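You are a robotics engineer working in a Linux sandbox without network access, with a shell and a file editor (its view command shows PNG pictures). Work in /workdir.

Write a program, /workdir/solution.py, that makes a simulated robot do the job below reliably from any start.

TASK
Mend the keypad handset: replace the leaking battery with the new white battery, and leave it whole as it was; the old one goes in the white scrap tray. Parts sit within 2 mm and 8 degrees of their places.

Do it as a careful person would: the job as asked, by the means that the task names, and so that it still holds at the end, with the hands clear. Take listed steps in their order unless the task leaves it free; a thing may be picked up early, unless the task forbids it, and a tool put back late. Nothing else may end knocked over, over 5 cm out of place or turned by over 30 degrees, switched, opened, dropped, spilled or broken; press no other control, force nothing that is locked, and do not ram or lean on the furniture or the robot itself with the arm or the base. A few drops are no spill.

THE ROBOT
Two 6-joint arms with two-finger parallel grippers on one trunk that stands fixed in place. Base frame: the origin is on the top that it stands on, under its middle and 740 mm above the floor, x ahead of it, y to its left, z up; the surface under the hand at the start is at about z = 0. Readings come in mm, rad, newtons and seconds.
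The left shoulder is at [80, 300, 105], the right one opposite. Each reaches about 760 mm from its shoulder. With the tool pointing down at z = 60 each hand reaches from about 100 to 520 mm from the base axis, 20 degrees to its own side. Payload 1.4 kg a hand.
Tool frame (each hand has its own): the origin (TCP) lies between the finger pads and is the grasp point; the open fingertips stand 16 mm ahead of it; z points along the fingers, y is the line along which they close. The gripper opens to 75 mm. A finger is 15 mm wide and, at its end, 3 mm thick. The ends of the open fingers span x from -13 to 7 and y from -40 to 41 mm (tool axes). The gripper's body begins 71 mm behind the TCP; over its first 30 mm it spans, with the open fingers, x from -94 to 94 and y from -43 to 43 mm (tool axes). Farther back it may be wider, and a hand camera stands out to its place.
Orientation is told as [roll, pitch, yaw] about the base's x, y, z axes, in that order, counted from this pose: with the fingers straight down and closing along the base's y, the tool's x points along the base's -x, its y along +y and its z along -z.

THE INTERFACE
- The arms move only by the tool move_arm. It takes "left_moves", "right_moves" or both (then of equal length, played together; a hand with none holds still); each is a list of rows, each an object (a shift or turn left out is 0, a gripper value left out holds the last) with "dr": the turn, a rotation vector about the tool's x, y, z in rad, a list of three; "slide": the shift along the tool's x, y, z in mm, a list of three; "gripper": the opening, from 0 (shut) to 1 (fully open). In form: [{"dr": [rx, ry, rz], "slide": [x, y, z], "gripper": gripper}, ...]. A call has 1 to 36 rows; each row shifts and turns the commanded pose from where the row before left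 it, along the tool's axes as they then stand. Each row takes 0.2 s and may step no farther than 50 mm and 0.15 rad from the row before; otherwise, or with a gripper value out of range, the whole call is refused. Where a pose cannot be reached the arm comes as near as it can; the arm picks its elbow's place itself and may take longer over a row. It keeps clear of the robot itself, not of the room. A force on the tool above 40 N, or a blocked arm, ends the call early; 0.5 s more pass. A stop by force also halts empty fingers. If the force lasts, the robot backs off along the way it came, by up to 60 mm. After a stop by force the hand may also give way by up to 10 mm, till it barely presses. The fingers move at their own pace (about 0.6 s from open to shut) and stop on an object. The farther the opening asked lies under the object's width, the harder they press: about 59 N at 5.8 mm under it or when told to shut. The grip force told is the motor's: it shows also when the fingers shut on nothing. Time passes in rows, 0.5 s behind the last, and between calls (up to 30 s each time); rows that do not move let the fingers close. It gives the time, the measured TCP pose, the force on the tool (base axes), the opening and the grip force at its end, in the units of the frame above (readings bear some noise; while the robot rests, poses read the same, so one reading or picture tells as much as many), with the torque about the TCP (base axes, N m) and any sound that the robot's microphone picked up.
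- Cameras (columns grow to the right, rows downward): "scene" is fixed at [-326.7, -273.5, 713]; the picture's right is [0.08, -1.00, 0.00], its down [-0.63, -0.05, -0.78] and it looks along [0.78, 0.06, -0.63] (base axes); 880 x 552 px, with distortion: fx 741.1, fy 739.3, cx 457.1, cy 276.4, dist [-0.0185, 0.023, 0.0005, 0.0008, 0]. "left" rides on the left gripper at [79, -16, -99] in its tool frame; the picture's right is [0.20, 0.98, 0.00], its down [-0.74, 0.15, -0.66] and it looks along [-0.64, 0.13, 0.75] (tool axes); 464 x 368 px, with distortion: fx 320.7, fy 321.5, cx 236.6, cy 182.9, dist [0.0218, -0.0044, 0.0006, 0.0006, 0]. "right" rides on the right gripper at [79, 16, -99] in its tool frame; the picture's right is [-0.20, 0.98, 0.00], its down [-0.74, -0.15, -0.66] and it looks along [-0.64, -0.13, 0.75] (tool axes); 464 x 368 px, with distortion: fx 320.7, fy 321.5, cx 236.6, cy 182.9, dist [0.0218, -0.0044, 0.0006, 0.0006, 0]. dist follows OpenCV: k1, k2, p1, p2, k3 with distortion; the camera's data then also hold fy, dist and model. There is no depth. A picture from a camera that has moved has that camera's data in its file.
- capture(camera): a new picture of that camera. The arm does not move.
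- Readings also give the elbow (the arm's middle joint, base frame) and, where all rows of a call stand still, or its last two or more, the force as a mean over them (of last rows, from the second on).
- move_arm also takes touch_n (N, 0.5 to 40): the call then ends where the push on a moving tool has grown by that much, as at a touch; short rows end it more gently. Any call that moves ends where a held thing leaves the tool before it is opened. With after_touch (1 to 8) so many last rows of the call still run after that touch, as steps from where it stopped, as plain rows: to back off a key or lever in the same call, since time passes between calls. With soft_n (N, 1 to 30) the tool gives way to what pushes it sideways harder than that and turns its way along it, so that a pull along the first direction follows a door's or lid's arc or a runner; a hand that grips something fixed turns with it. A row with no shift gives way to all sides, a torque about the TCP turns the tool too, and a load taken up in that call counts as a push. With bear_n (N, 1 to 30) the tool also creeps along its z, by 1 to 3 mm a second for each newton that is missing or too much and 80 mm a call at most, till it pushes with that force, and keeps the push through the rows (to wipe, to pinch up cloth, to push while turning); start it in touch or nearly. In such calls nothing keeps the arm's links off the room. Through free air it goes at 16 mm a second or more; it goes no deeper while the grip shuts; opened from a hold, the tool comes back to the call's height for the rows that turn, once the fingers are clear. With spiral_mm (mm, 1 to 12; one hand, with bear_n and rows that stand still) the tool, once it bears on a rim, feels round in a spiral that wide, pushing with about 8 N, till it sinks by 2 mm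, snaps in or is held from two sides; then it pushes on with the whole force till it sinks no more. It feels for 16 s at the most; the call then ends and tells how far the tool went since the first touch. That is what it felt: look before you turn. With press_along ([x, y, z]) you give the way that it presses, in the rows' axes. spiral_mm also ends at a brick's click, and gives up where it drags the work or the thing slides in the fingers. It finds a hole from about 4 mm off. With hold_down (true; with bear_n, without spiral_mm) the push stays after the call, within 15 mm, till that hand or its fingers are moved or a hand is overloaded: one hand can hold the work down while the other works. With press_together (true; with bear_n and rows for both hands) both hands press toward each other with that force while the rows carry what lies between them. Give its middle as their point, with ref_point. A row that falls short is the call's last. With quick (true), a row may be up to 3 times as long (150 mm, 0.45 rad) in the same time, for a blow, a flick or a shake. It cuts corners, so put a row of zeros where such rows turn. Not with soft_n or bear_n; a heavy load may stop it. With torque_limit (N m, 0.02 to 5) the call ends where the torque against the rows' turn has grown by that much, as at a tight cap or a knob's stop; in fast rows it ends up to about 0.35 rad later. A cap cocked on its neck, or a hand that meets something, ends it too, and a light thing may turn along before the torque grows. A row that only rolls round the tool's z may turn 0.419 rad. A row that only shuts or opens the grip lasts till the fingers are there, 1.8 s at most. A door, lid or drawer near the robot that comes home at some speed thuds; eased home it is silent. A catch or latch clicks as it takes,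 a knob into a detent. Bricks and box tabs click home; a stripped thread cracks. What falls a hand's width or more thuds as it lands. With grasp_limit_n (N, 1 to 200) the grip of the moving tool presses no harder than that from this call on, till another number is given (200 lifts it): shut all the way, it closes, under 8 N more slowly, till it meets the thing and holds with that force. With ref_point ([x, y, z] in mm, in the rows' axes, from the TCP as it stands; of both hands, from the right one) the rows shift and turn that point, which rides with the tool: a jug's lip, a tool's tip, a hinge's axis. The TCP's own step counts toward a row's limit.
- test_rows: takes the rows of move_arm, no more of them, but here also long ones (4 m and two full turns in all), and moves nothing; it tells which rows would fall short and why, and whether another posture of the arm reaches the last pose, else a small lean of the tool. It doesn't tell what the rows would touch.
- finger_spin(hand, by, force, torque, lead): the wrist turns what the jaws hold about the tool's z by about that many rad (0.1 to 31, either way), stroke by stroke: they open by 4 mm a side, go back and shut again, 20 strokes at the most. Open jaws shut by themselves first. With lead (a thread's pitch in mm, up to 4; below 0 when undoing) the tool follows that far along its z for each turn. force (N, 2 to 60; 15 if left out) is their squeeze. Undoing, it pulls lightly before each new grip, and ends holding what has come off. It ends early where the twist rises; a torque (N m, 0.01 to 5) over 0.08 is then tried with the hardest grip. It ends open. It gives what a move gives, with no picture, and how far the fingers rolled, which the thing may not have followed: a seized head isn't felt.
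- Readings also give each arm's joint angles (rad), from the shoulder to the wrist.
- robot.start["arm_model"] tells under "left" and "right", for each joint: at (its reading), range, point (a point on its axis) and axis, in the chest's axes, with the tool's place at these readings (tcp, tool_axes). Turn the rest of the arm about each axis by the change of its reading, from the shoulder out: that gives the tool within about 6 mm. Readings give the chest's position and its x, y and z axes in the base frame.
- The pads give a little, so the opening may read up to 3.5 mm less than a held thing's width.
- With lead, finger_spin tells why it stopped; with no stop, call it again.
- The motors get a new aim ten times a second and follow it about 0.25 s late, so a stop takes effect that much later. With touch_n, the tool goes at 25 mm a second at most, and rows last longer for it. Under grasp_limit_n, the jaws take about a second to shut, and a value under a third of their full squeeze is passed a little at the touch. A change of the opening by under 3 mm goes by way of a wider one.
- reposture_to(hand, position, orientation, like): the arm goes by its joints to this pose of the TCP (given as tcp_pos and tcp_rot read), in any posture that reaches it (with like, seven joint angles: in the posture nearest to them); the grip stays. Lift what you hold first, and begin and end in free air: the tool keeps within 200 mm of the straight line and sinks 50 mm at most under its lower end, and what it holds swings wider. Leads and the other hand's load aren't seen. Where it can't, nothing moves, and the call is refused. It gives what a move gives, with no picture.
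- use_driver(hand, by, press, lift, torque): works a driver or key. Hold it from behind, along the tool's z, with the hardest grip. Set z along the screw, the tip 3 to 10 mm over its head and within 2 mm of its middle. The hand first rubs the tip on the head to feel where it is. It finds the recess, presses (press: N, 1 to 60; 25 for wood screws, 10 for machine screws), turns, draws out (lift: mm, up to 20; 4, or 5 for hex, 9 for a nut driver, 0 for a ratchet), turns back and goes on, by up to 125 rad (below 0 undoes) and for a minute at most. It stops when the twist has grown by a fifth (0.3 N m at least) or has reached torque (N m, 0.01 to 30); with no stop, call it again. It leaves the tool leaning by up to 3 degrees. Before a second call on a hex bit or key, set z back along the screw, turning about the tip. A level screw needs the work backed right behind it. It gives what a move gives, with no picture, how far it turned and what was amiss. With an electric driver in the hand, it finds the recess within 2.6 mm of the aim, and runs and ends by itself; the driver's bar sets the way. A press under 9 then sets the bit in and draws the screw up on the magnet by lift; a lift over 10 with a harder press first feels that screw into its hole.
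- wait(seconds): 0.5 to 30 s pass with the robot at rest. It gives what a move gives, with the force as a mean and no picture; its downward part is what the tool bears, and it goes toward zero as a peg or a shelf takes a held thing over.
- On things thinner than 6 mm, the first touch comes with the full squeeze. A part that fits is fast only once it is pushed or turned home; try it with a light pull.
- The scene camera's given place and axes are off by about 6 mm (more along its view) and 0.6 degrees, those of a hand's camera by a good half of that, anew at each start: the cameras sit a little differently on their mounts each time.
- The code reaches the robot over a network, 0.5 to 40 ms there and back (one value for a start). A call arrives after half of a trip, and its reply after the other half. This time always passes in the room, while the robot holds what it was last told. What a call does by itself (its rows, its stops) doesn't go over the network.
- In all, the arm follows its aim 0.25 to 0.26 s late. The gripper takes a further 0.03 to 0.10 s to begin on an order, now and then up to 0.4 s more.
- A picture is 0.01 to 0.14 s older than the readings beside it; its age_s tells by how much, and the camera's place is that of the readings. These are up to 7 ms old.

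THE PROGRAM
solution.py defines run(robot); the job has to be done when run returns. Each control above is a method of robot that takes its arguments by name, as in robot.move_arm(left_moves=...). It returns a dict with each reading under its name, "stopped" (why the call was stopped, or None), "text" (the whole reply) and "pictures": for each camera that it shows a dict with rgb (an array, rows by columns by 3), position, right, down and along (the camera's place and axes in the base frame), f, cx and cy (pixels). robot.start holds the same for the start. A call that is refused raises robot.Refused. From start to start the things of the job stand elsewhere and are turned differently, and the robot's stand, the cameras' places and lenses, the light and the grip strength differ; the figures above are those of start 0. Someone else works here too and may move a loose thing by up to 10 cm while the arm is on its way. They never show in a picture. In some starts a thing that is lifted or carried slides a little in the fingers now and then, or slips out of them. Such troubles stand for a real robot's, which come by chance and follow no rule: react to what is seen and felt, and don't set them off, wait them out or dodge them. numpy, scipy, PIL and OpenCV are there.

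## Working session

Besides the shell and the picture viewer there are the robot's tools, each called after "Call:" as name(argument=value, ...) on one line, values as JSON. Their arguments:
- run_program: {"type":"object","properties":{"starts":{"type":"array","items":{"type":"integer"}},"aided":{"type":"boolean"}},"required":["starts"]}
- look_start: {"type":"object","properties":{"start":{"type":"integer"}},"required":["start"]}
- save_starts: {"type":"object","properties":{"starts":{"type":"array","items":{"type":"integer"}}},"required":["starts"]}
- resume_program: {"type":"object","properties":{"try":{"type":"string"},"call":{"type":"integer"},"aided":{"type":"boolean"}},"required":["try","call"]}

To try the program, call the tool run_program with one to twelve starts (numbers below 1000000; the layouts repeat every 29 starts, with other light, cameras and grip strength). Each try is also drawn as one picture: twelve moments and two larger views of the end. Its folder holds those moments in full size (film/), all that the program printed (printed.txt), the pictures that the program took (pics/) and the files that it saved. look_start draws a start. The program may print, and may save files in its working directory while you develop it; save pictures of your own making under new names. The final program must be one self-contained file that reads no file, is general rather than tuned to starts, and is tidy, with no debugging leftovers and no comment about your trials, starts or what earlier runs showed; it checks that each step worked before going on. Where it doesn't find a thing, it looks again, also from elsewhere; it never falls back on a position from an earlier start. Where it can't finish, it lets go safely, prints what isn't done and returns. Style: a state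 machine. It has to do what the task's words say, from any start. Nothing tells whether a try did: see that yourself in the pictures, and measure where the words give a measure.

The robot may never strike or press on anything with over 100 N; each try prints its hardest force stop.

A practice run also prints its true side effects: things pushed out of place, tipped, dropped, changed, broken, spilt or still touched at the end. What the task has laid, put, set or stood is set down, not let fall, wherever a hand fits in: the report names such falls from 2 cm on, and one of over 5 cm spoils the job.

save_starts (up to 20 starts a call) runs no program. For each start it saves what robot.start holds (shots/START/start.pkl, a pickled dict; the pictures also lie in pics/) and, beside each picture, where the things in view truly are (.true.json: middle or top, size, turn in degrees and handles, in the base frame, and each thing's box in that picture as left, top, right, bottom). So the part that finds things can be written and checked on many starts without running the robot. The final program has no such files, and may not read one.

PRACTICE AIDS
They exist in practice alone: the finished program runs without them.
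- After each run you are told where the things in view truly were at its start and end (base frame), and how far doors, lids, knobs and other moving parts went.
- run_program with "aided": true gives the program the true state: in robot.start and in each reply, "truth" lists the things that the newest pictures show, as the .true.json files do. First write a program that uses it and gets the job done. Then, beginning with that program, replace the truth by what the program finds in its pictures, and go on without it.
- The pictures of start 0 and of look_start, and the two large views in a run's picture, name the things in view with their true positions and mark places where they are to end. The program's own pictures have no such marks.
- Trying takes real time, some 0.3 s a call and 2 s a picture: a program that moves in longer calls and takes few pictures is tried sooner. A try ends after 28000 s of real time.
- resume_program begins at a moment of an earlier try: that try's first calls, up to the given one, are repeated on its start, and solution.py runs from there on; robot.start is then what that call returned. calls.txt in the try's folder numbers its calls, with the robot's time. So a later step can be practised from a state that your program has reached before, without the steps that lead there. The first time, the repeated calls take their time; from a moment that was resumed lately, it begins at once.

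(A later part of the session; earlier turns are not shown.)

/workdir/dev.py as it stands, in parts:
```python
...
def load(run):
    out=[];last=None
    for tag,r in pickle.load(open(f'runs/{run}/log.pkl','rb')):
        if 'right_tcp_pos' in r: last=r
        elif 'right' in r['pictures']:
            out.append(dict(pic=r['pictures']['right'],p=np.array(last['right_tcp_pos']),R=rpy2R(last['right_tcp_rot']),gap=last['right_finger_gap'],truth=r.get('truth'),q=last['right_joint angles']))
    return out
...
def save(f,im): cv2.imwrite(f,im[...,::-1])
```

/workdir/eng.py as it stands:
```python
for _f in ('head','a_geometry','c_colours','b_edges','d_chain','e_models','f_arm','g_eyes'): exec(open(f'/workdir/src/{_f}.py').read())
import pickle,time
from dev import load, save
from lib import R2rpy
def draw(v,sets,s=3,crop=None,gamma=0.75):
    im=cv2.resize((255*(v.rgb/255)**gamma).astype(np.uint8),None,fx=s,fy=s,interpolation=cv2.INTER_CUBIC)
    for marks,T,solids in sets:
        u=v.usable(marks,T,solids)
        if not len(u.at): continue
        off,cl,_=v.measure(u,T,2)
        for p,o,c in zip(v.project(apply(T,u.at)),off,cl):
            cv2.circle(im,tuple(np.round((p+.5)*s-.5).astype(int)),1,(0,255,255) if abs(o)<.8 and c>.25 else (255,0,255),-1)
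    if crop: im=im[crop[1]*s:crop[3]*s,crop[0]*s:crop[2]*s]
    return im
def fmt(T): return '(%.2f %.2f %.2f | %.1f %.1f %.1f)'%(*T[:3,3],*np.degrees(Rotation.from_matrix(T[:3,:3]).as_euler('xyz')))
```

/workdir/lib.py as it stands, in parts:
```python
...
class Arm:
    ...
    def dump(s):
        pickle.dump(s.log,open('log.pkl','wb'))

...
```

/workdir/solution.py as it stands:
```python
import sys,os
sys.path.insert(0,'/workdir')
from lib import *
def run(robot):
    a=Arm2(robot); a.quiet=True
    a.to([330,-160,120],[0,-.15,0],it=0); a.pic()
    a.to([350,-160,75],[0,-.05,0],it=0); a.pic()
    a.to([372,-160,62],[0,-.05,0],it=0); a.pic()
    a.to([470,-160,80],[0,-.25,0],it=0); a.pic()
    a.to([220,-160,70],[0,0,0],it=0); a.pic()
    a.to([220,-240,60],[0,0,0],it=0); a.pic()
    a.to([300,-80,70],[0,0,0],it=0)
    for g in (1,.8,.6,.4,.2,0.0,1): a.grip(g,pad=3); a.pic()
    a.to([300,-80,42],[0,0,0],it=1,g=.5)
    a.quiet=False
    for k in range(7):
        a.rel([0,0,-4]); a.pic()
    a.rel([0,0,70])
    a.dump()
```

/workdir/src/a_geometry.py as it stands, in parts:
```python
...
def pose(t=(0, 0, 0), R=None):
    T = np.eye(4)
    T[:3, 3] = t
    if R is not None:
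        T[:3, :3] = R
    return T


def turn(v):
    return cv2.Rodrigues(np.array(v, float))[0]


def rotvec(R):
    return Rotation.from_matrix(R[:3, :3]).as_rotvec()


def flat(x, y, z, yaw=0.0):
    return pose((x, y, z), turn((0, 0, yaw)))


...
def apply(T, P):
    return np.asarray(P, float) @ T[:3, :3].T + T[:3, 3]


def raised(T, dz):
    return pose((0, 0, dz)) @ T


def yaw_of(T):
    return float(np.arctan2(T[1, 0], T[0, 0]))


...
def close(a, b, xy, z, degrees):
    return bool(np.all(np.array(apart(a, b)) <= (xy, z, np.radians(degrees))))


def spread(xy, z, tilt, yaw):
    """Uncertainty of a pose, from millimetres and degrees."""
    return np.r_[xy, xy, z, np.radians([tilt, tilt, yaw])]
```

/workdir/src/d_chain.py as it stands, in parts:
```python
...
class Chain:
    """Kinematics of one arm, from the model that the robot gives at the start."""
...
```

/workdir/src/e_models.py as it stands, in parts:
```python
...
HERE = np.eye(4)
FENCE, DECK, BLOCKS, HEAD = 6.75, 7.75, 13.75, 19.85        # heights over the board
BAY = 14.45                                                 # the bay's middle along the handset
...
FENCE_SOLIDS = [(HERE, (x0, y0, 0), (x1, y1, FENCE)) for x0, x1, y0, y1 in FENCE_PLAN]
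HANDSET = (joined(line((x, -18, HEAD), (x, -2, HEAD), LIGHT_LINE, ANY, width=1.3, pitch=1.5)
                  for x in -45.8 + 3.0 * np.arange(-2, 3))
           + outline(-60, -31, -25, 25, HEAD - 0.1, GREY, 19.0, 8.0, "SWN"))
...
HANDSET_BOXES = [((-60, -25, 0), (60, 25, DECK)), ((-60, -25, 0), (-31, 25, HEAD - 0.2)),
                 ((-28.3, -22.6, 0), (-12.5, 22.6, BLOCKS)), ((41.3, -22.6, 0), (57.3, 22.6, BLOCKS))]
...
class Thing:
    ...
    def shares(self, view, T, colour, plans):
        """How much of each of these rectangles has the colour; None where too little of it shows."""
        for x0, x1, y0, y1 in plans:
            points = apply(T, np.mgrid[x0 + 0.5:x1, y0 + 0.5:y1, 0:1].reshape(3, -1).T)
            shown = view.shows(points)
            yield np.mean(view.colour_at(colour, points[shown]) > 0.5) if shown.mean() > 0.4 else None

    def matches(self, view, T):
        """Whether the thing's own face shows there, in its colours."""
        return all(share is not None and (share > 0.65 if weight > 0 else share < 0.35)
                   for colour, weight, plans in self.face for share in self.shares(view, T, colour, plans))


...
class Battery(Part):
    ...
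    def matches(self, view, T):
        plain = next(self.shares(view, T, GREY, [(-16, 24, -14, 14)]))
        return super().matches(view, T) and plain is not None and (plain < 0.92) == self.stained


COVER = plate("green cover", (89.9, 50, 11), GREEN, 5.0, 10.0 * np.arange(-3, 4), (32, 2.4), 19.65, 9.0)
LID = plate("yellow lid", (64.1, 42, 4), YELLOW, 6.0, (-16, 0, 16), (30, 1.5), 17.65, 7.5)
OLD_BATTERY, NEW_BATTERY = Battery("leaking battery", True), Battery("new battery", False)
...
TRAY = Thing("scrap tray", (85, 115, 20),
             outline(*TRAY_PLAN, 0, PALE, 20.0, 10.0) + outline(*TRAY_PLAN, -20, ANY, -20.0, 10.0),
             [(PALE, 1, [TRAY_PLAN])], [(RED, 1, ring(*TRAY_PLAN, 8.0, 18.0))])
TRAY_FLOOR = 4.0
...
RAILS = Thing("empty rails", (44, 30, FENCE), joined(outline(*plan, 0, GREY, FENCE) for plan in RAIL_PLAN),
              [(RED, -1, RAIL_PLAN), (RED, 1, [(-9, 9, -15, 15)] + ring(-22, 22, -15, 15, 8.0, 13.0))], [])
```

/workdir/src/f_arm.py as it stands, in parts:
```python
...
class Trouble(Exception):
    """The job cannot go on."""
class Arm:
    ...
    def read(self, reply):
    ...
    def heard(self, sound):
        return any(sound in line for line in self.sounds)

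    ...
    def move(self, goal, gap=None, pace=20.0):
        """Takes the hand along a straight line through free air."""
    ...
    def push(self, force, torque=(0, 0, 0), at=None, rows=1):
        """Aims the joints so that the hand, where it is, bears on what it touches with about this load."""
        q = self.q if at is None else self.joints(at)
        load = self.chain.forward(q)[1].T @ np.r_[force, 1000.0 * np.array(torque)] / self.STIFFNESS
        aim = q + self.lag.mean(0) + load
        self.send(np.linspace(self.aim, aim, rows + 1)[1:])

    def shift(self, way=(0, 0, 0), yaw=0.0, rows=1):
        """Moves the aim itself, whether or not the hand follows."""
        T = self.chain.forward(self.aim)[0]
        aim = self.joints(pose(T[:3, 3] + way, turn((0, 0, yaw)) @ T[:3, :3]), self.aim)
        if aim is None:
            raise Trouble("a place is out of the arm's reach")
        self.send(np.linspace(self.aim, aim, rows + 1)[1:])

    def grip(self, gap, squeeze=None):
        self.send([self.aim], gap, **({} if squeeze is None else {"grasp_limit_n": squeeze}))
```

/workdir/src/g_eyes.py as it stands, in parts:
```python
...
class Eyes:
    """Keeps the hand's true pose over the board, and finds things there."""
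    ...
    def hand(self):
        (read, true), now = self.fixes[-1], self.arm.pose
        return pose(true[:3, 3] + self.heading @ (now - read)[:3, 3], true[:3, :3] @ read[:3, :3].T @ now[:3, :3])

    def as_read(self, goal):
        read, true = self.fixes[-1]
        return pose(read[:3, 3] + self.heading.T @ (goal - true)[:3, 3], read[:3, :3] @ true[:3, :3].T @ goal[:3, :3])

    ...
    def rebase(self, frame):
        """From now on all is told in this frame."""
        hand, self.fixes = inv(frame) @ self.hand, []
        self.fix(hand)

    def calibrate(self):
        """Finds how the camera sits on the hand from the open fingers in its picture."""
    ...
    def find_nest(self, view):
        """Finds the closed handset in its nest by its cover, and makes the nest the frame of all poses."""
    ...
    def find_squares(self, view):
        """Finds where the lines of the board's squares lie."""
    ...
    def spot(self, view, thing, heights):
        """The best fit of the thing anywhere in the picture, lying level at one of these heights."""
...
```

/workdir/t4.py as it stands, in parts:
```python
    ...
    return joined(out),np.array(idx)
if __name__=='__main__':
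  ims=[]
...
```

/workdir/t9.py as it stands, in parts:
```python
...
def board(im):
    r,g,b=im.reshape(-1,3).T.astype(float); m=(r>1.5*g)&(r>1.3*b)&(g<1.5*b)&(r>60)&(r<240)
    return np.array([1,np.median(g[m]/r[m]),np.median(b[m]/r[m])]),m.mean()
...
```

```bash
cd /workdir; sed -i 's/for x in -45.8 + 3.0/for x in -46.4 + 3.0/' src/e_models.py
cat > src/h_job.py <<'E'
# ---------------------------------------------------------------- the job

ASIDE, SCRAP, HOME = "set aside", "put in the scrap tray", "fitted"
STEPS = [(COVER, ASIDE), (LID, ASIDE), (OLD_BATTERY, SCRAP), (NEW_BATTERY, HOME), (LID, HOME), (COVER, HOME)]
HOVER, CLEAR = 42.0, 27.0       # heights of the empty fingertips and of a carried part's underside
WORKSPACE = [(330, -160), (330, -280), (430, -220), (240, -220), (400, -90)]        # places to look from, base frame
AROUND = [(-130, -30), (125, 0), (10, -110), (10, 70), (-130, -120), (110, -110), (-130, 60), (110, 70), (0, 0)]


class Job:
    """A state machine: each state is a method that returns the next state."""

    def __init__(self, robot):
        self.arm = Arm(robot)
        self.eyes = Eyes(robot, self.arm)
        self.steps = list(STEPS)
        self.known = {}             # where each thing was last seen
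        self.handset = HERE         # it has some play in its nest
        self.inside = [COVER]       # the parts in the handset whose tops may show
        self.hold = None            # the held part's pose in the hand
        self.target = None          # where the held part goes
        self.polarity = 0.0         # which way round a battery lies in the bay
        self.tries = 0

    @property
    def part(self):
        return self.steps[0][0]

    @property
    def aim(self):
        return self.steps[0][1]

    def run(self):
        state = self.survey
        try:
            while state:
                state = state()
        except Trouble as trouble:
            self.give_up(trouble)

    def give_up(self, trouble):
        print("Not done:", trouble)

    # -------- looking and moving

    def seat(self, part):
        return self.handset @ flat(BAY, 0, part.seat, 0.0 if part.symmetric else self.polarity)

    def look(self):
        """A new picture; it also renews the hold on a carried part."""
        eyes = self.eyes
        eyes.solids = FENCE_SOLIDS + [(self.handset, *box) for box in HANDSET_BOXES]
        eyes.solids += [(raised(self.seat(part), -0.3), *part.box) for part in self.inside]
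        if self.hold is None:
            return eyes.look()
        view = eyes.look(apply(self.hold, self.part.corners))
        for sigma, reach in (((1.0, 0.3, 0.5, 0.01, 0.03, 0.01), 8), ((4, 0.5, 3, 0.02, 0.15, 0.02), 26)):
            fit = view.fit(self.part.marks, eyes.hand @ self.hold, np.array(sigma), eyes.solids, reach)
            if fit.share > 0.7:
                self.hold = inv(eyes.hand) @ fit.T
                break
        self.known[self.part] = eyes.hand @ self.hold
        return view

    def go(self, goal, gap=None):
        self.arm.move(self.eyes.as_read(goal), gap)

    def rise(self, height, gap=None):
        if self.eyes.hand[2, 3] < height - 3:
            self.go(raised(self.eyes.hand, height - self.eyes.hand[2, 3]), gap)

    def hover(self, x, y, yaw=0.0, height=HOVER):
        self.rise(HOVER - 10)
        self.go(flat(x, y, height, yaw), 75)
        return self.look()

    def heights(self, thing):
        if thing in (TRAY, RAILS):
            return [thing.height]
        return [thing.height, thing.height + FENCE, thing.seat]

    def sight(self, view, thing):
        """Seeks the thing where it was, then in all of the picture."""
        least = 0.55 if thing is TRAY else 0.75
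        fit = None
        if thing in self.known:
            fit = view.fit(thing.marks, self.known[thing], spread(1.5, 0.1, 0.1, 2), self.eyes.solids, 10)
        if fit is None or fit.share < least or not thing.matches(view, fit.T):
            fit = self.eyes.spot(view, thing, self.heights(thing))
        if fit.share >= least:
            self.known[thing] = fit.T
        return fit.share >= least

    def seek(self, thing):
        """Looks over the board till it has seen the thing."""
        last = self.known.get(thing, HERE)[:2, 3]
        for x, y in sorted(AROUND, key=lambda place: np.linalg.norm(place - last)):
            if self.sight(self.hover(x, y, height=70), thing):
                return
        raise Trouble(f"the {thing.name} cannot be found")

    def grasp_pose(self):
        part, T = self.part, self.known[self.part]
        if abs(yaw_of(T)) > np.pi / 2:
            T = T @ flat(0, 0, 0, np.pi)
        return T @ flat(0, 0, -min(part.depth, T[2, 3] - 0.5))

    def free_place(self, part):
        """A place near the nest where the part and the open fingers have room on the board."""
        room = np.ones((int((part.length + 24) / CELL), int((part.width + 44) / CELL)), np.uint8)
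        clear = cv2.morphologyEx(self.eyes.clear.astype(np.uint8), cv2.MORPH_CLOSE, np.ones((2, 2)))
        places = RASTER[cv2.erode(clear, room).ravel() > 0]
        if not len(places):
            raise Trouble("there is no free place on the board")
        return flat(*places[np.linalg.norm(places - (BAY, -30), axis=1).argmin()], part.height)

    # -------- states

    def survey(self):
        arm, eyes = self.arm, self.eyes
        eyes.solids = FENCE_SOLIDS + [(HERE, *box) for box in HANDSET_BOXES] + [(flat(BAY, 0, COVER.seat - 0.3), *COVER.box)]
        for x, y in WORKSPACE:
            arm.move(pose((x, y, 105), turn((0, -0.15, 0))), 75)
            eyes.rebase(flat(*eyes.hand[:2, 3], 0))
            if eyes.calibrate() and eyes.find_nest(eyes.look()):
                self.go(pose((-15, 0, 55), turn((0, -0.1, 0))))
                view = eyes.look()
                if eyes.find_nest(view):
                    eyes.find_squares(view)
            if eyes.phase is not None:
                break
        else:
            raise Trouble("the handset cannot be found")
        for part in (COVER, LID, OLD_BATTERY):
            self.known[part] = self.seat(part)
        for x, y in AROUND:
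            missing = [thing for thing in (NEW_BATTERY, TRAY, RAILS) if thing not in self.known]
            if not missing and AROUND.index((x, y)) > 2:
                break
            view = self.hover(x, y, height=70)
            for thing in missing:
                self.sight(view, thing)
        return self.find

    def find(self):
        self.tries += 1
        if self.tries > 6:
            raise Trouble(f"the {self.part.name} could not be {self.aim}")
        for _ in range(4):
            goal = self.grasp_pose()
            view = self.hover(*goal[:2, 3], yaw_of(goal))
            if not self.sight(view, self.part):
                self.seek(self.part)
            elif close(goal, self.grasp_pose(), 10, 20, 15):
                return self.grasp
        return self.find

    def grasp(self):
        part, arm, eyes = self.part, self.arm, self.eyes
        gap = part.width + 14
        for above, tolerance in ((part.depth + 4, (2.5, 2.0, 3.0)), (0.0, (2.0, 0.7, 2.0))):
            for _ in range(4):
                self.go(raised(self.grasp_pose(), above), gap)
                if not self.sight(self.look(), part) or not close(eyes.hand, self.grasp_pose(), 12, 30, 20):
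                    return self.find
                if close(eyes.hand, raised(self.grasp_pose(), above), *tolerance):
                    break
        seen = inv(eyes.hand) @ self.known[part]
        arm.grip(0, part.squeeze)
        if abs(arm.gap + 1 - part.width) > 3:
            arm.grip(gap)
            return self.find
        self.hold = pose((seen[0, 3], 0, seen[2, 3]), turn((0, np.arctan2(seen[0, 2], seen[2, 2]), 0)))
        self.hold = self.hold @ flat(0, 0, 0, np.pi * (seen[0, 0] < 0))
        seated = close(self.known[part] @ pose(), pose(self.seat(part)[:3, 3], self.known[part][:3, :3]), 2, 2, 1)
        if part in self.inside:
            self.inside.remove(part)
        self.look()
        return self.unsnap if seated and part.snaps else self.lift

    def unsnap(self):
        """Turns the handset against its fences so that they hold it down, and pulls the part off."""
        arm = self.arm
        start = arm.pose
        for twist in (0.12, 0.17, -0.17, 0.22):
            arm.sounds.clear()
            arm.shift(yaw=twist, rows=2)
            for _ in range(10):
                arm.shift((0, 0, 3))
                risen = arm.pose[2, 3] - start[2, 3]
                if risen > 3:
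                    break
            if arm.heard("pop") and risen > 3:
                arm.move(raised(start, risen + 5))
                return self.lift
            arm.move(raised(start, -1))
        raise Trouble(f"the {self.part.name} does not come off")

    def holding(self):
        return abs(self.arm.gap + 1 - self.part.width) < 4

    def let_go(self):
        self.hold = None
        self.arm.grip(self.part.width + 12)

    def carry_height(self):
        return CLEAR - apply(self.hold, self.part.corners)[:, 2].min()

    def lift(self):
        self.rise(self.carry_height() + 3)
        if not self.holding():
            self.let_go()
            return self.find
        self.look()
        return self.carry

    def carry(self):
        part = self.part
        if self.aim == HOME:
            self.target = self.seat(part)
        elif self.aim == SCRAP:
            self.target = flat(*self.known[TRAY][:2, 3], TRAY_FLOOR + part.height, yaw_of(self.hold))
        elif part is LID and RAILS in self.known:
            self.target = flat(*self.known[RAILS][:2, 3], FENCE + part.height, yaw_of(self.known[RAILS]))
        else:
            self.target = self.free_place(part)
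        if part.symmetric and abs(yaw_of(self.target @ inv(self.hold))) > np.pi / 2:
            self.target = self.target @ flat(0, 0, 0, np.pi)
        goal = self.target @ inv(self.hold)
        self.go(raised(goal, self.carry_height() - goal[2, 3]))
        if not self.holding():
            self.let_go()
            return self.find
        self.look()
        return self.fit_in if self.aim == HOME else self.set_down

    def set_down(self):
        for above in (5.0, -1.5):
            self.go(raised(self.target, above) @ inv(self.hold))
            self.look()
        self.let_go()
        return self.check

    def fit_in(self):
        part, arm, eyes = self.part, self.arm, self.eyes
        rim = {NEW_BATTERY: 6.0, LID: 3.0, COVER: 11.0}[part]
        for above, tolerance in ((rim + 2, 0.5), (rim - 2, 0.5)):
            for _ in range(4):
                self.go(raised(self.target, above) @ inv(self.hold))
                self.look()
                if close(self.known[part], raised(self.target, above), tolerance, 1.0, 0.6):
                    break
        arm.sounds.clear()
        self.go(raised(self.target, -1) @ inv(self.hold))
        self.look()
        for force in (5, 10, 20) if part.snaps else (5,):
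            arm.push((0, 0, -force), rows=3)
            self.look()
            if arm.heard("snap"):
                break
        arm.push((0, 0, -1), rows=2)
        self.let_go()
        return self.check

    def check(self):
        part = self.part
        view = self.hover(*self.eyes.hand[:2, 3], yaw_of(self.eyes.hand))
        self.sight(view, part)
        if self.aim == HOME:
            self.inside.append(part)
        self.steps.pop(0)
        self.tries = 0
        return self.find if self.steps else self.leave

    def leave(self):
        self.rise(120)


def run(robot):
    Job(robot).run()
E
cat > harness.py <<'E'

# ================= development harness
import pickle, time, os, sys, traceback
np.set_printoptions(precision=2, suppress=True, linewidth=200)
def fmt(T): return '(%.2f %.2f %.2f | %.1f %.1f %.1f)'%(*T[:3,3],*np.degrees(Rotation.from_matrix(T[:3,:3]).as_euler('xyz')))
class Rec:
    def __init__(s,robot):
        s.robot=robot; s.start=robot.start; s.Refused=robot.Refused; s.log=[('start',{},robot.start)]; s.n=0; s.pics=0
    def __getattr__(s,name):
        def call(**k):
            r=getattr(s.robot,name)(**k); s.log.append((name,k,r)); s.n+=1; s.pics+=name=='capture'; return r
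        return call
LOG=[]; CTX={}
def P(*a):
    t=' '.join(str(x) for x in a); LOG.append(t)
    if CTX.get('echo'): print(t)
def after(cls,name,fn):
    old=getattr(cls,name)
    def new(self,*a,**k):
        r=old(self,*a,**k); fn(self,r,*a,**k); return r
    new.__name__=name; new.__qualname__=old.__qualname__; setattr(cls,name,new)
def _read(a,r,reply):
    ex=[l for l in reply['text'].split('\n') if not l.startswith(('t:','left_','right_','chest','right joints'))]
    CTX['t']=reply.get('t')
    if ex or reply['stopped']: P('      >>',reply['stopped'],' / '.join(ex)[:300])
after(Arm,'read',_read)
def _move(a,r,goal,*x,**k):
    d=a.pose[:3,3]-goal[:3,3]; P('    move miss',d,np.degrees(rotvec(a.pose@inv(goal))),'F',a.force,'gap',a.gap)
after(Arm,'move',_move)
for _n in ('push','shift','grip'): after(Arm,_n,lambda a,r,*x,_n=_n,**k: P('   ',_n,x,k or '',fmt(CTX['job'].eyes.hand),'F',a.force,'gap',a.gap))
def _fit(v,r,marks,*a,**k): CTX.setdefault('fits',[]).append((marks,r))
after(View,'fit',_fit)
def _look(j,v):
    CTX['view']=v; CTX.setdefault('views',{})[CTX['rec'].n]=v if CTX.get('keep') else None
    s='  look#%d'%CTX['rec'].n+('' if getattr(v,'placed',0) else ' UNPLACED')+' hand '+fmt(j.eyes.hand)
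    if j.hold is not None:
        f=[f for m,f in CTX['fits'] if m is j.part.marks][-1]
        s+=' hold %s %.2f/%d'%(fmt(j.hold),f.share,f.seen)
        if j.target is not None: s+=' err '+fmt(inv(j.target)@j.known[j.part])
    CTX['fits']=[]; P(s)
    if 'onlook' in CTX: CTX['onlook'](j,v)
after(Job,'look',_look)
def _sight(j,r,view,thing,*a,**k):
    fs=[f for m,f in CTX['fits'] if m is thing.marks]
    P('    sight',thing.name,r,fmt(j.known[thing]) if thing in j.known else None,' '.join('%.2f/%d'%(f.share,f.seen) for f in fs[:8])); CTX['fits']=[]
after(Job,'sight',_sight)
def snapshot(j,name):
    things={v:k for k,v in globals().items() if isinstance(v,Thing)}
    class Pk(pickle.Pickler):
        def persistent_id(s,o):
            if isinstance(o,Thing): return things[o]
            if o is CTX['rec']: return 'rec'
            if o is j.arm: return 'arm'
    import io; b=io.BytesIO()
    d={k:v for k,v in j.__dict__.items() if k not in('arm','eyes') and not isinstance(v,View)}
    Pk(b).dump((name,d,{k:v for k,v in j.eyes.__dict__.items()},{k:v for k,v in j.arm.__dict__.items() if k!='chain'},j.arm.chain.__dict__))
    return b.getvalue()
def restore(rec,blob):
    import io
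    j=Job.__new__(Job); j.arm=Arm.__new__(Arm); j.eyes=Eyes.__new__(Eyes); j.arm.chain=Chain.__new__(Chain)
    class Up(pickle.Unpickler):
        def persistent_load(s,k): return rec if k=='rec' else j.arm if k=='arm' else globals()[k]
    name,d,e,a,c=Up(io.BytesIO(blob)).load()
    j.__dict__.update(d); j.eyes.__dict__.update(e); j.arm.__dict__.update(a); j.arm.chain.__dict__.update(c)
    return j,name
SNAPS={}
def _state(name):
    old=getattr(Job,name)
    def new(j):
        n=CTX['rec'].n+CTX.get('offset',0)
        P('== %s [%s] call %d t=%s'%(name,j.steps[0][0].name+' '+j.steps[0][1] if j.steps else '',n,CTX.get('t')))
        CTX['path'].append(name)
        SNAPS.setdefault(n,snapshot(j,name)); return old(j)
    new.__name__=name; setattr(Job,name,new)
for _n in STATES_:
    if hasattr(Job,_n): _state(_n)
def run(robot):
    rec=CTX['rec']=Rec(robot); t0=time.time(); CTX['path']=[]
    try:
        if RESUME_:
            j,name=restore(rec,pickle.load(open('/workdir/runs/%s/snaps.pkl'%RESUME_[0],'rb'))[RESUME_[1]]); CTX['offset']=RESUME_[1]
            setattr(j,'survey',getattr(j,name))
        else: j=Job(rec)
        CTX['job']=j
        if 'experiment' in globals(): experiment(j)
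        else: j.run()
    except Exception:
        P(traceback.format_exc()); print(traceback.format_exc()[-600:])
    finally:
        if not CTX.get('echo'):
            open('trace.txt','w').write('\n'.join(LOG)+'\n')
            pickle.dump(rec.log,open('log.pkl','wb')); pickle.dump(SNAPS,open('snaps.pkl','wb'))
        print('calls',rec.n,'pics',rec.pics,'real %.0f'%(time.time()-t0),'t',CTX.get('t'),'states',len(CTX['path']),'finds',CTX['path'].count('find'))
E
cat > build.py <<'E'
import sys,re
# build.py final | dev [extra.py] [run call]
parts=['head','a_geometry','c_colours','b_edges','d_chain','e_models','f_arm','g_eyes','h_job']
def source():
    return '\n\n\n'.join(open(f'/workdir/src/{p}.py').read().strip('\n') for p in parts)+'\n'
def dev(extra=None,resume=None):
    s=source()
    body=s[s.index('# -------- states'):]
    states=sorted(set(re.findall(r'self\.(\w+)\b(?![\(\w.\[])',' '.join(l for l in body.split('\n') if 'return ' in l)))&set(re.findall(r'def (\w+)\(self\):',body))|{'survey'})
    s+='\nSTATES_=%r\nRESUME_=%r\n'%(states,resume)+open('/workdir/harness.py').read()
    if extra: s+='\n'+open(extra).read()
    return s
if __name__=='__main__':
    a=sys.argv[1:]
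    if a[0]=='final': s=source()
    else:
        extra=[x for x in a[1:] if x.endswith('.py')]; r=[x for x in a[1:] if not x.endswith('.py')]
        s=dev(extra[0] if extra else None,(r[0],int(r[1])) if r else None)
    compile(s,'solution.py','exec'); open('/workdir/solution.py','w').write(s); print(len(s.split('\n')),'lines')
E
python build.py dev; grep STATES_= solution.py
```

```text
1159 lines
STATES_=['carry', 'check', 'find', 'fit_in', 'grasp', 'leave', 'lift', 'set_down', 'survey', 'unsnap']
```

Call:
run_program(starts=[2])

```text
start 2: the program ran to its end; ended at 133 s after 99 calls; force stops 0; side effects: none; picture: runs/016_start2/film.png
truly, at the start (base frame, mm): new white battery middle [220.0, -240.0, 19.0], turned 0.0 degrees; green battery cover middle [375.0, -160.0, 23.0], turned 0.0 degrees; scrap top [510.0, -160.0, 13.0], turned 0.0 degrees; battery change leaflet middle [404.0, 148.0, 133.0], turned 0.0 degrees; red work board middle [360.0, -180.0, 8.0], turned 0.0 degrees; keypad handset middle [360.0, -160.0, 19.0], turned 0.0 degrees; white scrap tray middle [510.0, -160.0, 19.0], turned 0.0 degrees; yellow polishing cloth middle [789.0, 108.0, 16.0]
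truly, at the end (base frame, mm): new white battery middle [220.0, -240.0, 19.0], turned 0.0 degrees; yellow sealing lid middle [219.0, -150.0, 18.0], turned 0.0 degrees; green battery cover middle [374.0, -244.0, 15.0], turned 0.0 degrees; leaking battery middle [374.0, -160.0, 20.0], turned 0.0 degrees; scrap top [510.0, -160.0, 13.0], turned 0.0 degrees; battery change leaflet middle [404.0, 148.0, 133.0], turned 0.0 degrees; red work board middle [360.0, -180.0, 8.0], turned 0.0 degrees; keypad handset middle [360.0, -160.0, 19.0], turned 0.0 degrees; white scrap tray middle [510.0, -160.0, 19.0], turned 0.0 degrees; yellow polishing cloth middle [789.0, 108.0, 16.0]
Not done: the leaking battery cannot be found
calls 99 pics 43 real 279 t 132.6 states 16 finds 3
```

```bash
cd /workdir; cut -c1-210 runs/016_start2/trace.txt | head -130
```

```text
== survey [green cover set aside] call 0 t=0.0
    move miss [-0.92  0.18  0.56] [0.23 0.4  0.38] F [3.7 0.3 1.5] gap 75.1
    move miss [-0.35  1.05  1.3 ] [ 0.08 -0.09 -0.12] F [0.4 0.8 0.6] gap 75.1
    move miss [0.67 0.9  0.63] [ 0.3  -0.41 -0.06] F [2.7 1.  1.4] gap 75.1
  look#7 hand (-126.82 -32.15 70.15 | 0.1 -0.7 -0.2)
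    sight new battery True (-139.98 -80.10 12.72 | 0.0 0.0 0.0) 0.72/58 1.00/58 1.00/58 0.55/44 0.77/44 0.73/45 0.18/62 0.15/80
    sight scrap tray False None 0.49/85
    sight empty rails False None 1.00/48 0.57/51 0.13/45
    move miss [4.26 0.75 1.27] [ 1.79 -5.21 -0.06] F [-9.8 -2.1 -3.9] gap 75.1
  look#9 hand (126.47 1.02 71.80 | 2.3 -4.5 0.0)
    sight scrap tray True (150.25 -0.14 19.08 | -0.4 1.8 -0.5) 0.81/198 0.32/210
    sight empty rails False None 0.08/51 0.59/32 0.08/53
    move miss [-0.76  1.01 -0.13] [-0.13 -0.01 -0.09] F [3.2 0.5 1.1] gap 75.1
  look#11 hand (7.37 -104.39 71.24 | 0.5 0.2 -0.1)
    sight empty rails False None 0.02/42 0.00/53 0.15/34
    move miss [0.48 0.97 0.24] [ 0.26 -0.13 -0.09] F [-3.9 -2.7 -2.3] gap 75.1
  look#13 hand (16.65 64.23 68.61 | -0.9 -1.0 -0.2)
    sight empty rails False None 0.04/53 0.22/64 0.06/34
    move miss [ 0.83 -0.1   0.41] [-0.51 -0.37 -0.03] F [1.9 2.2 1. ] gap 75.1
  look#15 hand (-133.28 -113.95 71.25 | 0.5 0.1 0.1)
    sight empty rails False None 0.41/64 0.33/55 0.32/63
    move miss [-0.14  0.1   0.54] [0.19 0.02 0.03] F [-10.9   0.1  -2.5] gap 75.1
  look#17 hand (110.80 -107.23 71.60 | 0.5 0.0 0.0)
    sight empty rails False None 0.47/32 0.22/50 0.44/34
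    move miss [-0.53 -0.67 -0.51] [-0.26  0.24  0.06] F [2.5 1.4 0.7] gap 75.1
  look#19 hand (-126.90 50.37 66.65 | -2.2 -0.5 0.0)
    sight empty rails True (-139.83 9.88 6.61 | 0.0 0.0 0.1) 1.00/65 0.03/39 0.00/0
== find [green cover set aside] call 19 t=44.2
    move miss [ 0.91 -1.18 -0.74] [-0.15  0.15 -0.15] F [-6.4 -2.2 -1.5] gap 75.1
  look#21 hand (12.68 3.05 43.18 | 0.7 0.5 -0.0)
    sight green cover True (14.48 -0.08 19.59 | 0.0 0.0 -0.0) 1.00/199
== grasp [green cover set aside] call 21 t=47.1
    move miss [1.06 0.32 1.08] [-0.09 -0.02  0.11] F [ 0.  -0.2  0.7] gap 64.1
  look#23 hand (14.19 0.04 25.10 | -0.1 0.4 0.1)
    sight green cover True (14.50 -0.06 19.60 | -0.0 0.0 -0.0) 0.91/199
    move miss [0.66 1.7  1.4 ] [-0.06  0.11 -0.13] F [ 0.8 -0.6  1.2] gap 64.1
  look#25 hand (15.40 0.64 11.97 | 0.0 0.1 -0.2)
    sight green cover True (14.52 -0.05 19.59 | -0.0 0.0 -0.0) 0.92/199
    move miss [-1.83  0.25 -2.32] [-0.13  0.19  0.05] F [ 2.7  0.  -1. ] gap 64.1
  look#27 hand (13.25 -0.76 7.20 | -0.2 0.3 -0.2)
    sight green cover True (14.52 -0.06 19.57 | -0.0 0.0 -0.0) 0.95/199
    move miss [-2.28 -0.34 -2.08] [-0.05  0.74 -0.05] F [-1.3  0.4 -2.3] gap 64.1
  look#29 hand (12.87 -0.30 8.22 | -0.1 0.5 -0.1)
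    sight green cover True (14.52 -0.06 19.56 | -0.0 0.0 -0.0) 0.92/199
    move miss [ 0.81 -0.83  0.77] [-0.07 -0.11 -0.22] F [-3.7 -2.  -2.2] gap 64.1
  look#31 hand (14.84 0.23 11.62 | 0.1 -0.1 -0.1)
    sight green cover True (14.53 -0.07 19.56 | -0.0 -0.0 -0.0) 0.90/199
    grip (0, 200)  (15.30 1.03 11.82 | 0.1 -0.3 0.0) F [0.3 0.5 0. ] gap 49.2
  look#33 hand (15.27 -0.02 11.92 | -0.0 -0.2 -0.1) hold (-0.63 0.05 7.72 | 0.1 -0.0 0.2) 0.93/157
== unsnap [green cover set aside] call 33 t=56.0
      >> None heard: pop
    shift () {'yaw': 0.12, 'rows': 2} (14.84 0.31 12.13 | 0.5 -0.1 2.2) F [0.7 1.3 0.3] gap 49.2
    shift ((0, 0, 3),)  (14.28 -0.01 12.52 | 0.4 0.1 2.1) F [-3.7 -1.3 -1.7] gap 49.2
    shift ((0, 0, 3),)  (13.98 -0.01 13.72 | 0.4 0.1 2.1) F [-3.4 -0.5 -1.7] gap 49.2
    shift ((0, 0, 3),)  (14.05 0.15 14.82 | 0.3 0.2 2.2) F [-3.8 -1.1 -6. ] gap 49.2
    shift ((0, 0, 3),)  (13.74 -0.15 16.42 | 0.3 0.3 2.1) F [-4.7 -1.1 -9.4] gap 49.2
    move miss [3.3  0.09 2.8 ] [-0.    0.   -0.52] F [-2.8 -0.9 -2.6] gap 49.2
== lift [green cover set aside] call 39 t=61.2
    move miss [-0.69  1.43  0.  ] [ 0.12 -0.06  0.23] F [ 0.   0.1 -2.4] gap 49.2
  look#41 hand (18.50 1.84 32.69 | 0.1 -0.4 -0.3) hold (-0.64 0.05 7.82 | 0.0 0.1 0.0) 0.99/157
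== carry [green cover set aside] call 41 t=62.0
    move miss [ 0.36 -0.21  0.08] [ 0.18  0.21 -0.  ] F [4.3 1.2 0.2] gap 49.2
  look#43 hand (12.17 -80.34 31.72 | 0.5 0.5 0.2) hold (-0.62 0.10 7.80 | 0.0 0.1 0.1) 0.99/157 err (-2.37 3.69 28.52 | 0.5 0.7 0.2)
== set_down [green cover set aside] call 43 t=64.0
    move miss [-0.06  1.06  1.22] [ 0.12 -0.03  0.2 ] F [0.1 1.  2.1] gap 49.2
  look#45 hand (14.63 -82.25 10.87 | 0.5 -0.1 0.0) hold (-0.65 0.08 7.84 | 0.1 0.1 0.1) 1.00/157 err (-0.04 1.76 7.70 | 0.5 -0.0 0.1)
    move miss [0.4  0.32 2.  ] [ 0.1  -0.14 -0.13] F [2.6 1.8 5.3] gap 49.2
  look#47 hand (14.57 -84.03 3.49 | 0.0 -0.3 -0.1) hold (-0.67 0.07 7.88 | 0.1 0.3 0.0) 1.00/157 err (-0.13 0.04 0.37 | 0.1 0.1 -0.0)
    grip (62,)  (13.77 -83.00 4.10 | 0.1 -0.3 0.0) F [ 0.  -1.3  0.5] gap 61.9
== check [green cover set aside] call 48 t=68.2
    move miss [-1.38  0.2  -0.21] [-0.    0.29  0.11] F [ 0.8  0.2 -2.4] gap 61.9
    move miss [-0.79  0.13 -0.61] [-0.09  0.08 -0.24] F [ 0.3  0.2 -1.7] gap 74.9
  look#51 hand (14.54 -83.99 40.03 | -0.1 -0.1 -0.4)
    sight green cover True (13.84 -83.86 11.40 | 0.1 0.0 -0.0) 1.00/199
== find [yellow lid set aside] call 51 t=70.4
    move miss [-0.35  1.62 -0.27] [ 0.28  0.06 -0.05] F [-4.8 -2.5 -2.1] gap 74.9
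  look#53 hand (15.96 -1.70 41.86 | -0.3 -0.3 -0.1)
    sight yellow lid True (14.02 -0.02 17.68 | -0.0 -0.0 0.4) 1.00/100
== grasp [yellow lid set aside] call 53 t=72.4
    move miss [-0.27  0.99  0.08] [ 0.01 -0.29 -0.  ] F [1.5 0.  1.9] gap 56.0
  look#55 hand (12.87 -0.31 22.05 | -0.3 -0.1 0.3)
    sight yellow lid True (13.97 -0.05 17.70 | -0.0 -0.0 0.4) 1.00/116
    move miss [-0.82 -0.88 -2.85] [-0.02  0.32 -0.09] F [3.2 1.5 3.4] gap 55.9
  look#57 hand (12.64 0.66 7.13 | -0.1 0.3 0.6)
    sight yellow lid True (13.97 -0.01 17.70 | -0.0 -0.0 0.4) 0.99/116
    move miss [-1.4  -0.79 -1.07] [-0.33  0.58  0.14] F [-4.  -0.6 -2.9] gap 56.1
  look#59 hand (12.70 0.55 8.24 | -0.1 0.4 0.6)
    sight yellow lid True (13.97 -0.01 17.69 | -0.0 -0.0 0.4) 0.99/116
    move miss [ 0.47  0.66 -0.65] [-0.06 -0.09  0.06] F [-1.5 -0.9 -1.5] gap 56.1
  look#61 hand (14.03 0.44 9.64 | -0.1 0.1 0.6)
    sight yellow lid True (13.97 -0.00 17.68 | -0.0 -0.0 0.4) 1.00/116
    grip (0, 200)  (14.93 0.12 10.24 | -0.1 -0.3 0.4) F [2.8 1.8 0.4] gap 40.9
  look#63 hand (14.55 -0.27 10.17 | -0.2 -0.1 0.5) hold (-0.30 0.15 7.71 | 0.1 -0.1 -0.1) 1.00/82 err (0.23 83.90 6.89 | -0.1 -0.2 0.4)
== unsnap [yellow lid set aside] call 63 t=79.4
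      >> None heard: pop
    shift () {'yaw': 0.12, 'rows': 2} (14.10 0.00 11.58 | 0.4 0.0 4.9) F [2.4 2.4 0.2] gap 40.9
    shift ((0, 0, 3),)  (13.56 -0.08 11.78 | 0.5 0.1 5.4) F [-0.7  0.3 -2. ] gap 40.9
    shift ((0, 0, 3),)  (15.87 0.55 15.68 | 0.6 -0.3 5.7) F [ 0.2  0.6 -1.7] gap 40.9
    move miss [ 0.81  0.75 -0.41] [ 0.17 -0.05  0.01] F [ 0.9  0.6 -0.9] gap 40.9
== lift [yellow lid set aside] call 67 t=83.0
    move miss [-0.5   1.4   0.19] [ 0.   -0.    0.29] F [-0.1 -0.3 -2.2] gap 40.9
  look#69 hand (16.46 0.99 26.17 | 0.1 -0.4 0.5) hold (-0.29 0.17 7.67 | 0.0 0.1 -0.1) 1.00/82 err (2.11 85.14 22.85 | 0.1 -0.3 0.4)
== carry [yellow lid set aside] call 69 t=83.7
    move miss [-0.2   2.06  2.06] [0.21 0.   0.05] F [2.8 2.2 0.6] gap 40.9
  look#71 hand (-137.87 9.08 24.69 | -0.5 -0.7 0.2) hold (-0.31 0.14 7.73 | 0.0 0.1 -0.0) 1.00/82 err (1.56 -0.60 21.67 | -0.5 -0.6 0.0)
== set_down [yellow lid set aside] call 71 t=86.4
    move miss [0.48 0.28 1.57] [ 0.04 -0.05  0.26] F [-0.8  1.2  2.4] gap 40.9
  look#73 hand (-139.75 10.01 10.20 | -0.3 -0.3 0.6) hold (-0.33 0.14 7.78 | 0.0 0.1 -0.0) 1.00/82 err (-0.29 0.31 7.22 | -0.3 -0.2 0.5)
    move miss [-0.9   0.37  1.02] [-0.29  0.27  0.21] F [0.  1.3 2.2] gap 40.9
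  look#75 hand (-140.52 10.13 2.77 | -0.2 0.2 0.4) hold (-0.34 0.14 7.81 | 0.0 0.0 -0.0) 1.00/82 err (-1.01 0.42 -0.17 | -0.2 0.2 0.3)
    grip (54,)  (-140.62 10.22 2.67 | -0.2 0.2 0.4) F [-0.3  0.3  1. ] gap 53.8
== check [yellow lid set aside] call 76 t=90.3
    move miss [0.99 1.25 0.47] [ 0.18 -0.34  0.29] F [ 2.9  0.8 -0.8] gap 53.8
    move miss [0.09 0.31 1.07] [ 0.16 -0.15 -0.1 ] F [-0.7  0.9 -1.5] gap 75.1
  look#79 hand (-140.01 11.29 42.12 | 0.2 -0.1 0.3)
    sight yellow lid True (-140.88 10.34 10.60 | -0.2 0.2 0.4) 1.00/100
== find [leaking battery put in the scrap tray] call 79 t=92.5
    move miss [-0.67 -0.26  0.52] [-0.17 -0.14  0.19] F [-5.5 -1.2 -2.2] gap 75.1
  look#81 hand (12.20 2.00 44.46 | 0.5 0.3 0.2)
    sight leaking battery False (14.45 0.00 13.75 | 0.0 0.0 0.0) 0.96/100 0.56/63 0.56/63 0.56/63 0.43/100 0.96/100 0.96/100 0.52/62
    move miss [ 0.96 -0.58  1.06] [-0.17  0.08  0.01] F [ 0.1 -1.7 -0.9] gap 75.1
  look#83 hand (1.42 -2.07 69.97 | -0.1 0.3 -0.2)
    sight leaking battery False (14.45 0.00 13.75 | 0.0 0.0 0.0) 0.94/100 0.49/68 0.55/67 0.63/67 0.50/100 0.94/100 0.94/100 0.47/74
    move miss [0.15 0.69 2.48] [ 0.22  0.11 -0.05] F [-3.1 -1.9 -0.6] gap 75.1
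  look#85 hand (11.84 69.65 72.79 | -0.0 -0.2 0.0)
    sight leaking battery False (14.45 0.00 13.75 | 0.0 0.0 0.0) 0.94/100 0.58/72 0.59/71 0.56/71 0.49/88 0.94/99 0.94/100 0.50/62
    move miss [0.74 1.21 0.69] [-0.07  0.25 -0.17] F [2.7 1.  0.4] gap 75.1
  look#87 hand (5.69 -102.78 72.08 | 0.9 1.0 -0.1)
    sight leaking battery False (14.45 0.00 13.75 | 0.0 0.0 0.0) 0.98/82 0.61/87 0.96/82 0.98/82 0.69/45 0.72/43 0.72/43 0.39/74
    move miss [7.58 1.5  2.72] [ 1.63 -5.38 -0.02] F [6.8 1.2 2.7] gap 75.1
```

```bash
cd /workdir; cat > replay.py <<'E'
# replays a try offline with the current sources; keeps views
import sys,pickle,build,os
from dev import save
def replay(rn,start_call=None,stop=None,echo=False,onlook=None,own=False,extra=None):
    log=pickle.load(open(f'/workdir/runs/{rn}/log.pkl','rb'))
    class Done(BaseException): pass
    class R:
        class Refused(Exception): pass
        def __init__(s): s.i=start_call or 0; s.start=log[0][2]
        def __getattr__(s,name):
            def call(**k):
                s.i+=1
                if s.i>=len(log) or (stop and s.i>stop) or log[s.i][0]!=name: raise Done
                return log[s.i][2]
            return call
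    G={}; exec(build.dev(extra,(rn,start_call) if start_call else None),G)
    G['CTX'].update(keep=True,echo=True)
    if not echo: G['print']=lambda *a,**k: None
    if onlook: G['CTX']['onlook']=onlook
    try: G['run'](R())
    except Done: pass
    G['views']={k+(start_call or 0):v for k,v in G['CTX'].get('views',{}).items()}; G['job']=G['CTX']['job']
    exec(open('/workdir/eng.py').read().split('from lib import R2rpy')[1],G); G['save']=save
    return G
E
cat > t12.py <<'E'
from replay import *
globals().update(replay('016_start2',79,84))
for n,v in views.items():
    T=flat(14.45,0,13.75)
    print([list(OLD_BATTERY.shares(v,T,c,p)) for c,w,p in OLD_BATTERY.face],list(OLD_BATTERY.shares(v,T,GREY,[(-16,24,-14,14)])))
v=views[81]
c=v.colours
m=np.dstack([c[RED]+c[YELLOW],c[GREEN]+c[YELLOW],c[BLUE]])*255
save('v/m.png',np.hstack([draw(v,[(OLD_BATTERY.marks,T,job.eyes.solids)],4,(130,0,350,200)),cv2.resize(m.clip(0,255).astype(np.uint8),None,fx=4,fy=4)[0:800,520:1400]]))
E
python t12.py
```

```text
Traceback (most recent call last):
  File "/workdir/t12.py", line 6, in <module>
    v=views[81]
      ~~~~~^^^^
KeyError: 81
```

View /workdir/v/m.png

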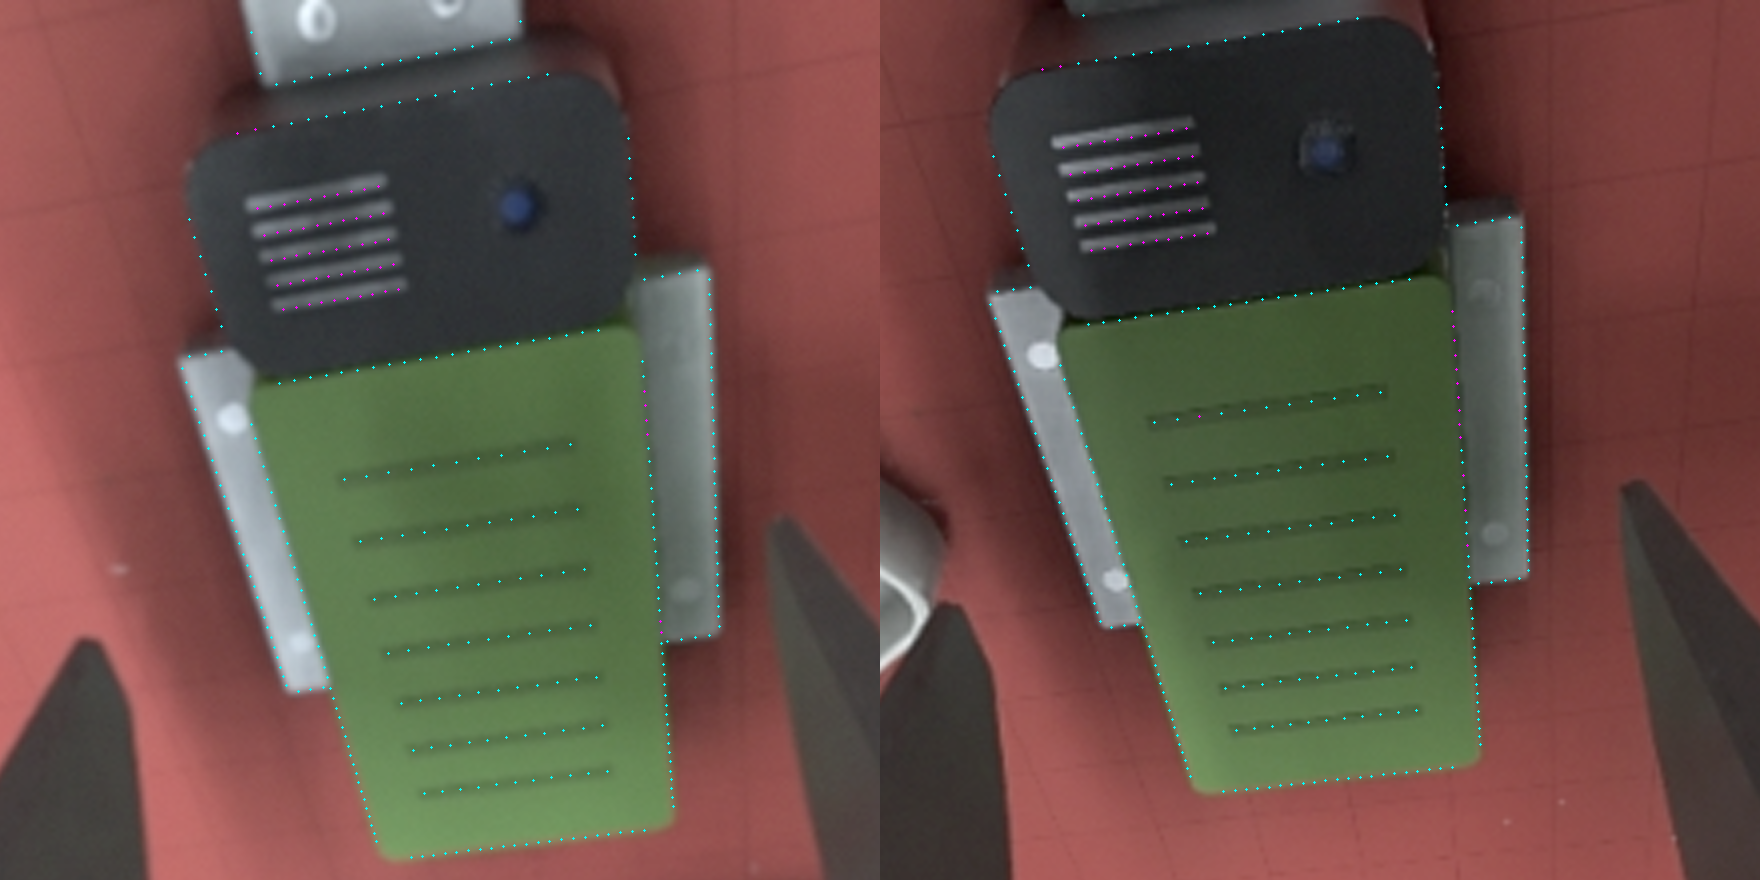

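```bash
cd /workdir; python - <<'E'
from replay import *
G=replay('016_start2',79,84,echo=True)
E
```

```text
== find [leaking battery put in the scrap tray] call 79 t=None
Traceback (most recent call last):
  File "<string>", line 1151, in run
  File "<string>", line 819, in run
  File "<string>", line 1138, in new
  File "<string>", line 1121, in snapshot
_pickle.PicklingError: Can't pickle <class 'Job'>: attribute lookup Job on builtins failed

Traceback (most recent call last):
  File "<string>", line 1151, in run
  File "<string>", line 819, in run
  File "<string>", line 1138, in new
  File "<string>", line 1121, in snapshot
_pickle.PicklingError: Can't pickle <class 'Job'>: attribute lookup Job on builtins failed

calls 0 pics 0 real 0 t None states 1 finds 1
```

```bash
cd /workdir; sed -i "s/if k not in('arm','eyes') and/if k not in('arm','eyes','survey') and/" harness.py; python t12.py
```

```text
(no output)
```

```bash
cd /workdir; cat > t12.py <<'E'
from replay import *
G=replay('016_start2',79,84); print(G['views'].keys()); globals().update({k:v for k,v in G.items() if k not in('print','__builtins__')})
for n,v in views.items():
    T=flat(14.45,0,13.75)
    print([list(OLD_BATTERY.shares(v,T,c,p)) for c,w,p in OLD_BATTERY.face],list(OLD_BATTERY.shares(v,T,GREY,[(-16,24,-14,14)])))
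v=views[81]
c=v.colours
m=np.dstack([c[RED]+c[YELLOW],c[GREEN]+c[YELLOW],c[BLUE]])*255
save('v/m.png',np.hstack([draw(v,[(OLD_BATTERY.marks,T,job.eyes.solids)],3,(130,0,350,200)),cv2.resize(m.clip(0,255).astype(np.uint8),None,fx=3,fy=3)[0:600,390:1050]]))
E
python t12.py; sed -i "s/^    return G$/    G.pop('print',None) if 0 else None; return {k:v for k,v in G.items() if k not in ('print','__builtins__')}/" replay.py
```

```text
dict_keys([81, 83])
[[np.float64(0.9857142857142858), np.float64(0.9571428571428572)], [np.float64(0.0)]] [np.float64(0.95)]
[[np.float64(0.9714285714285714), np.float64(0.9285714285714286)], [np.float64(0.0005549389567147614)]] [np.float64(0.9642857142857143)]
```

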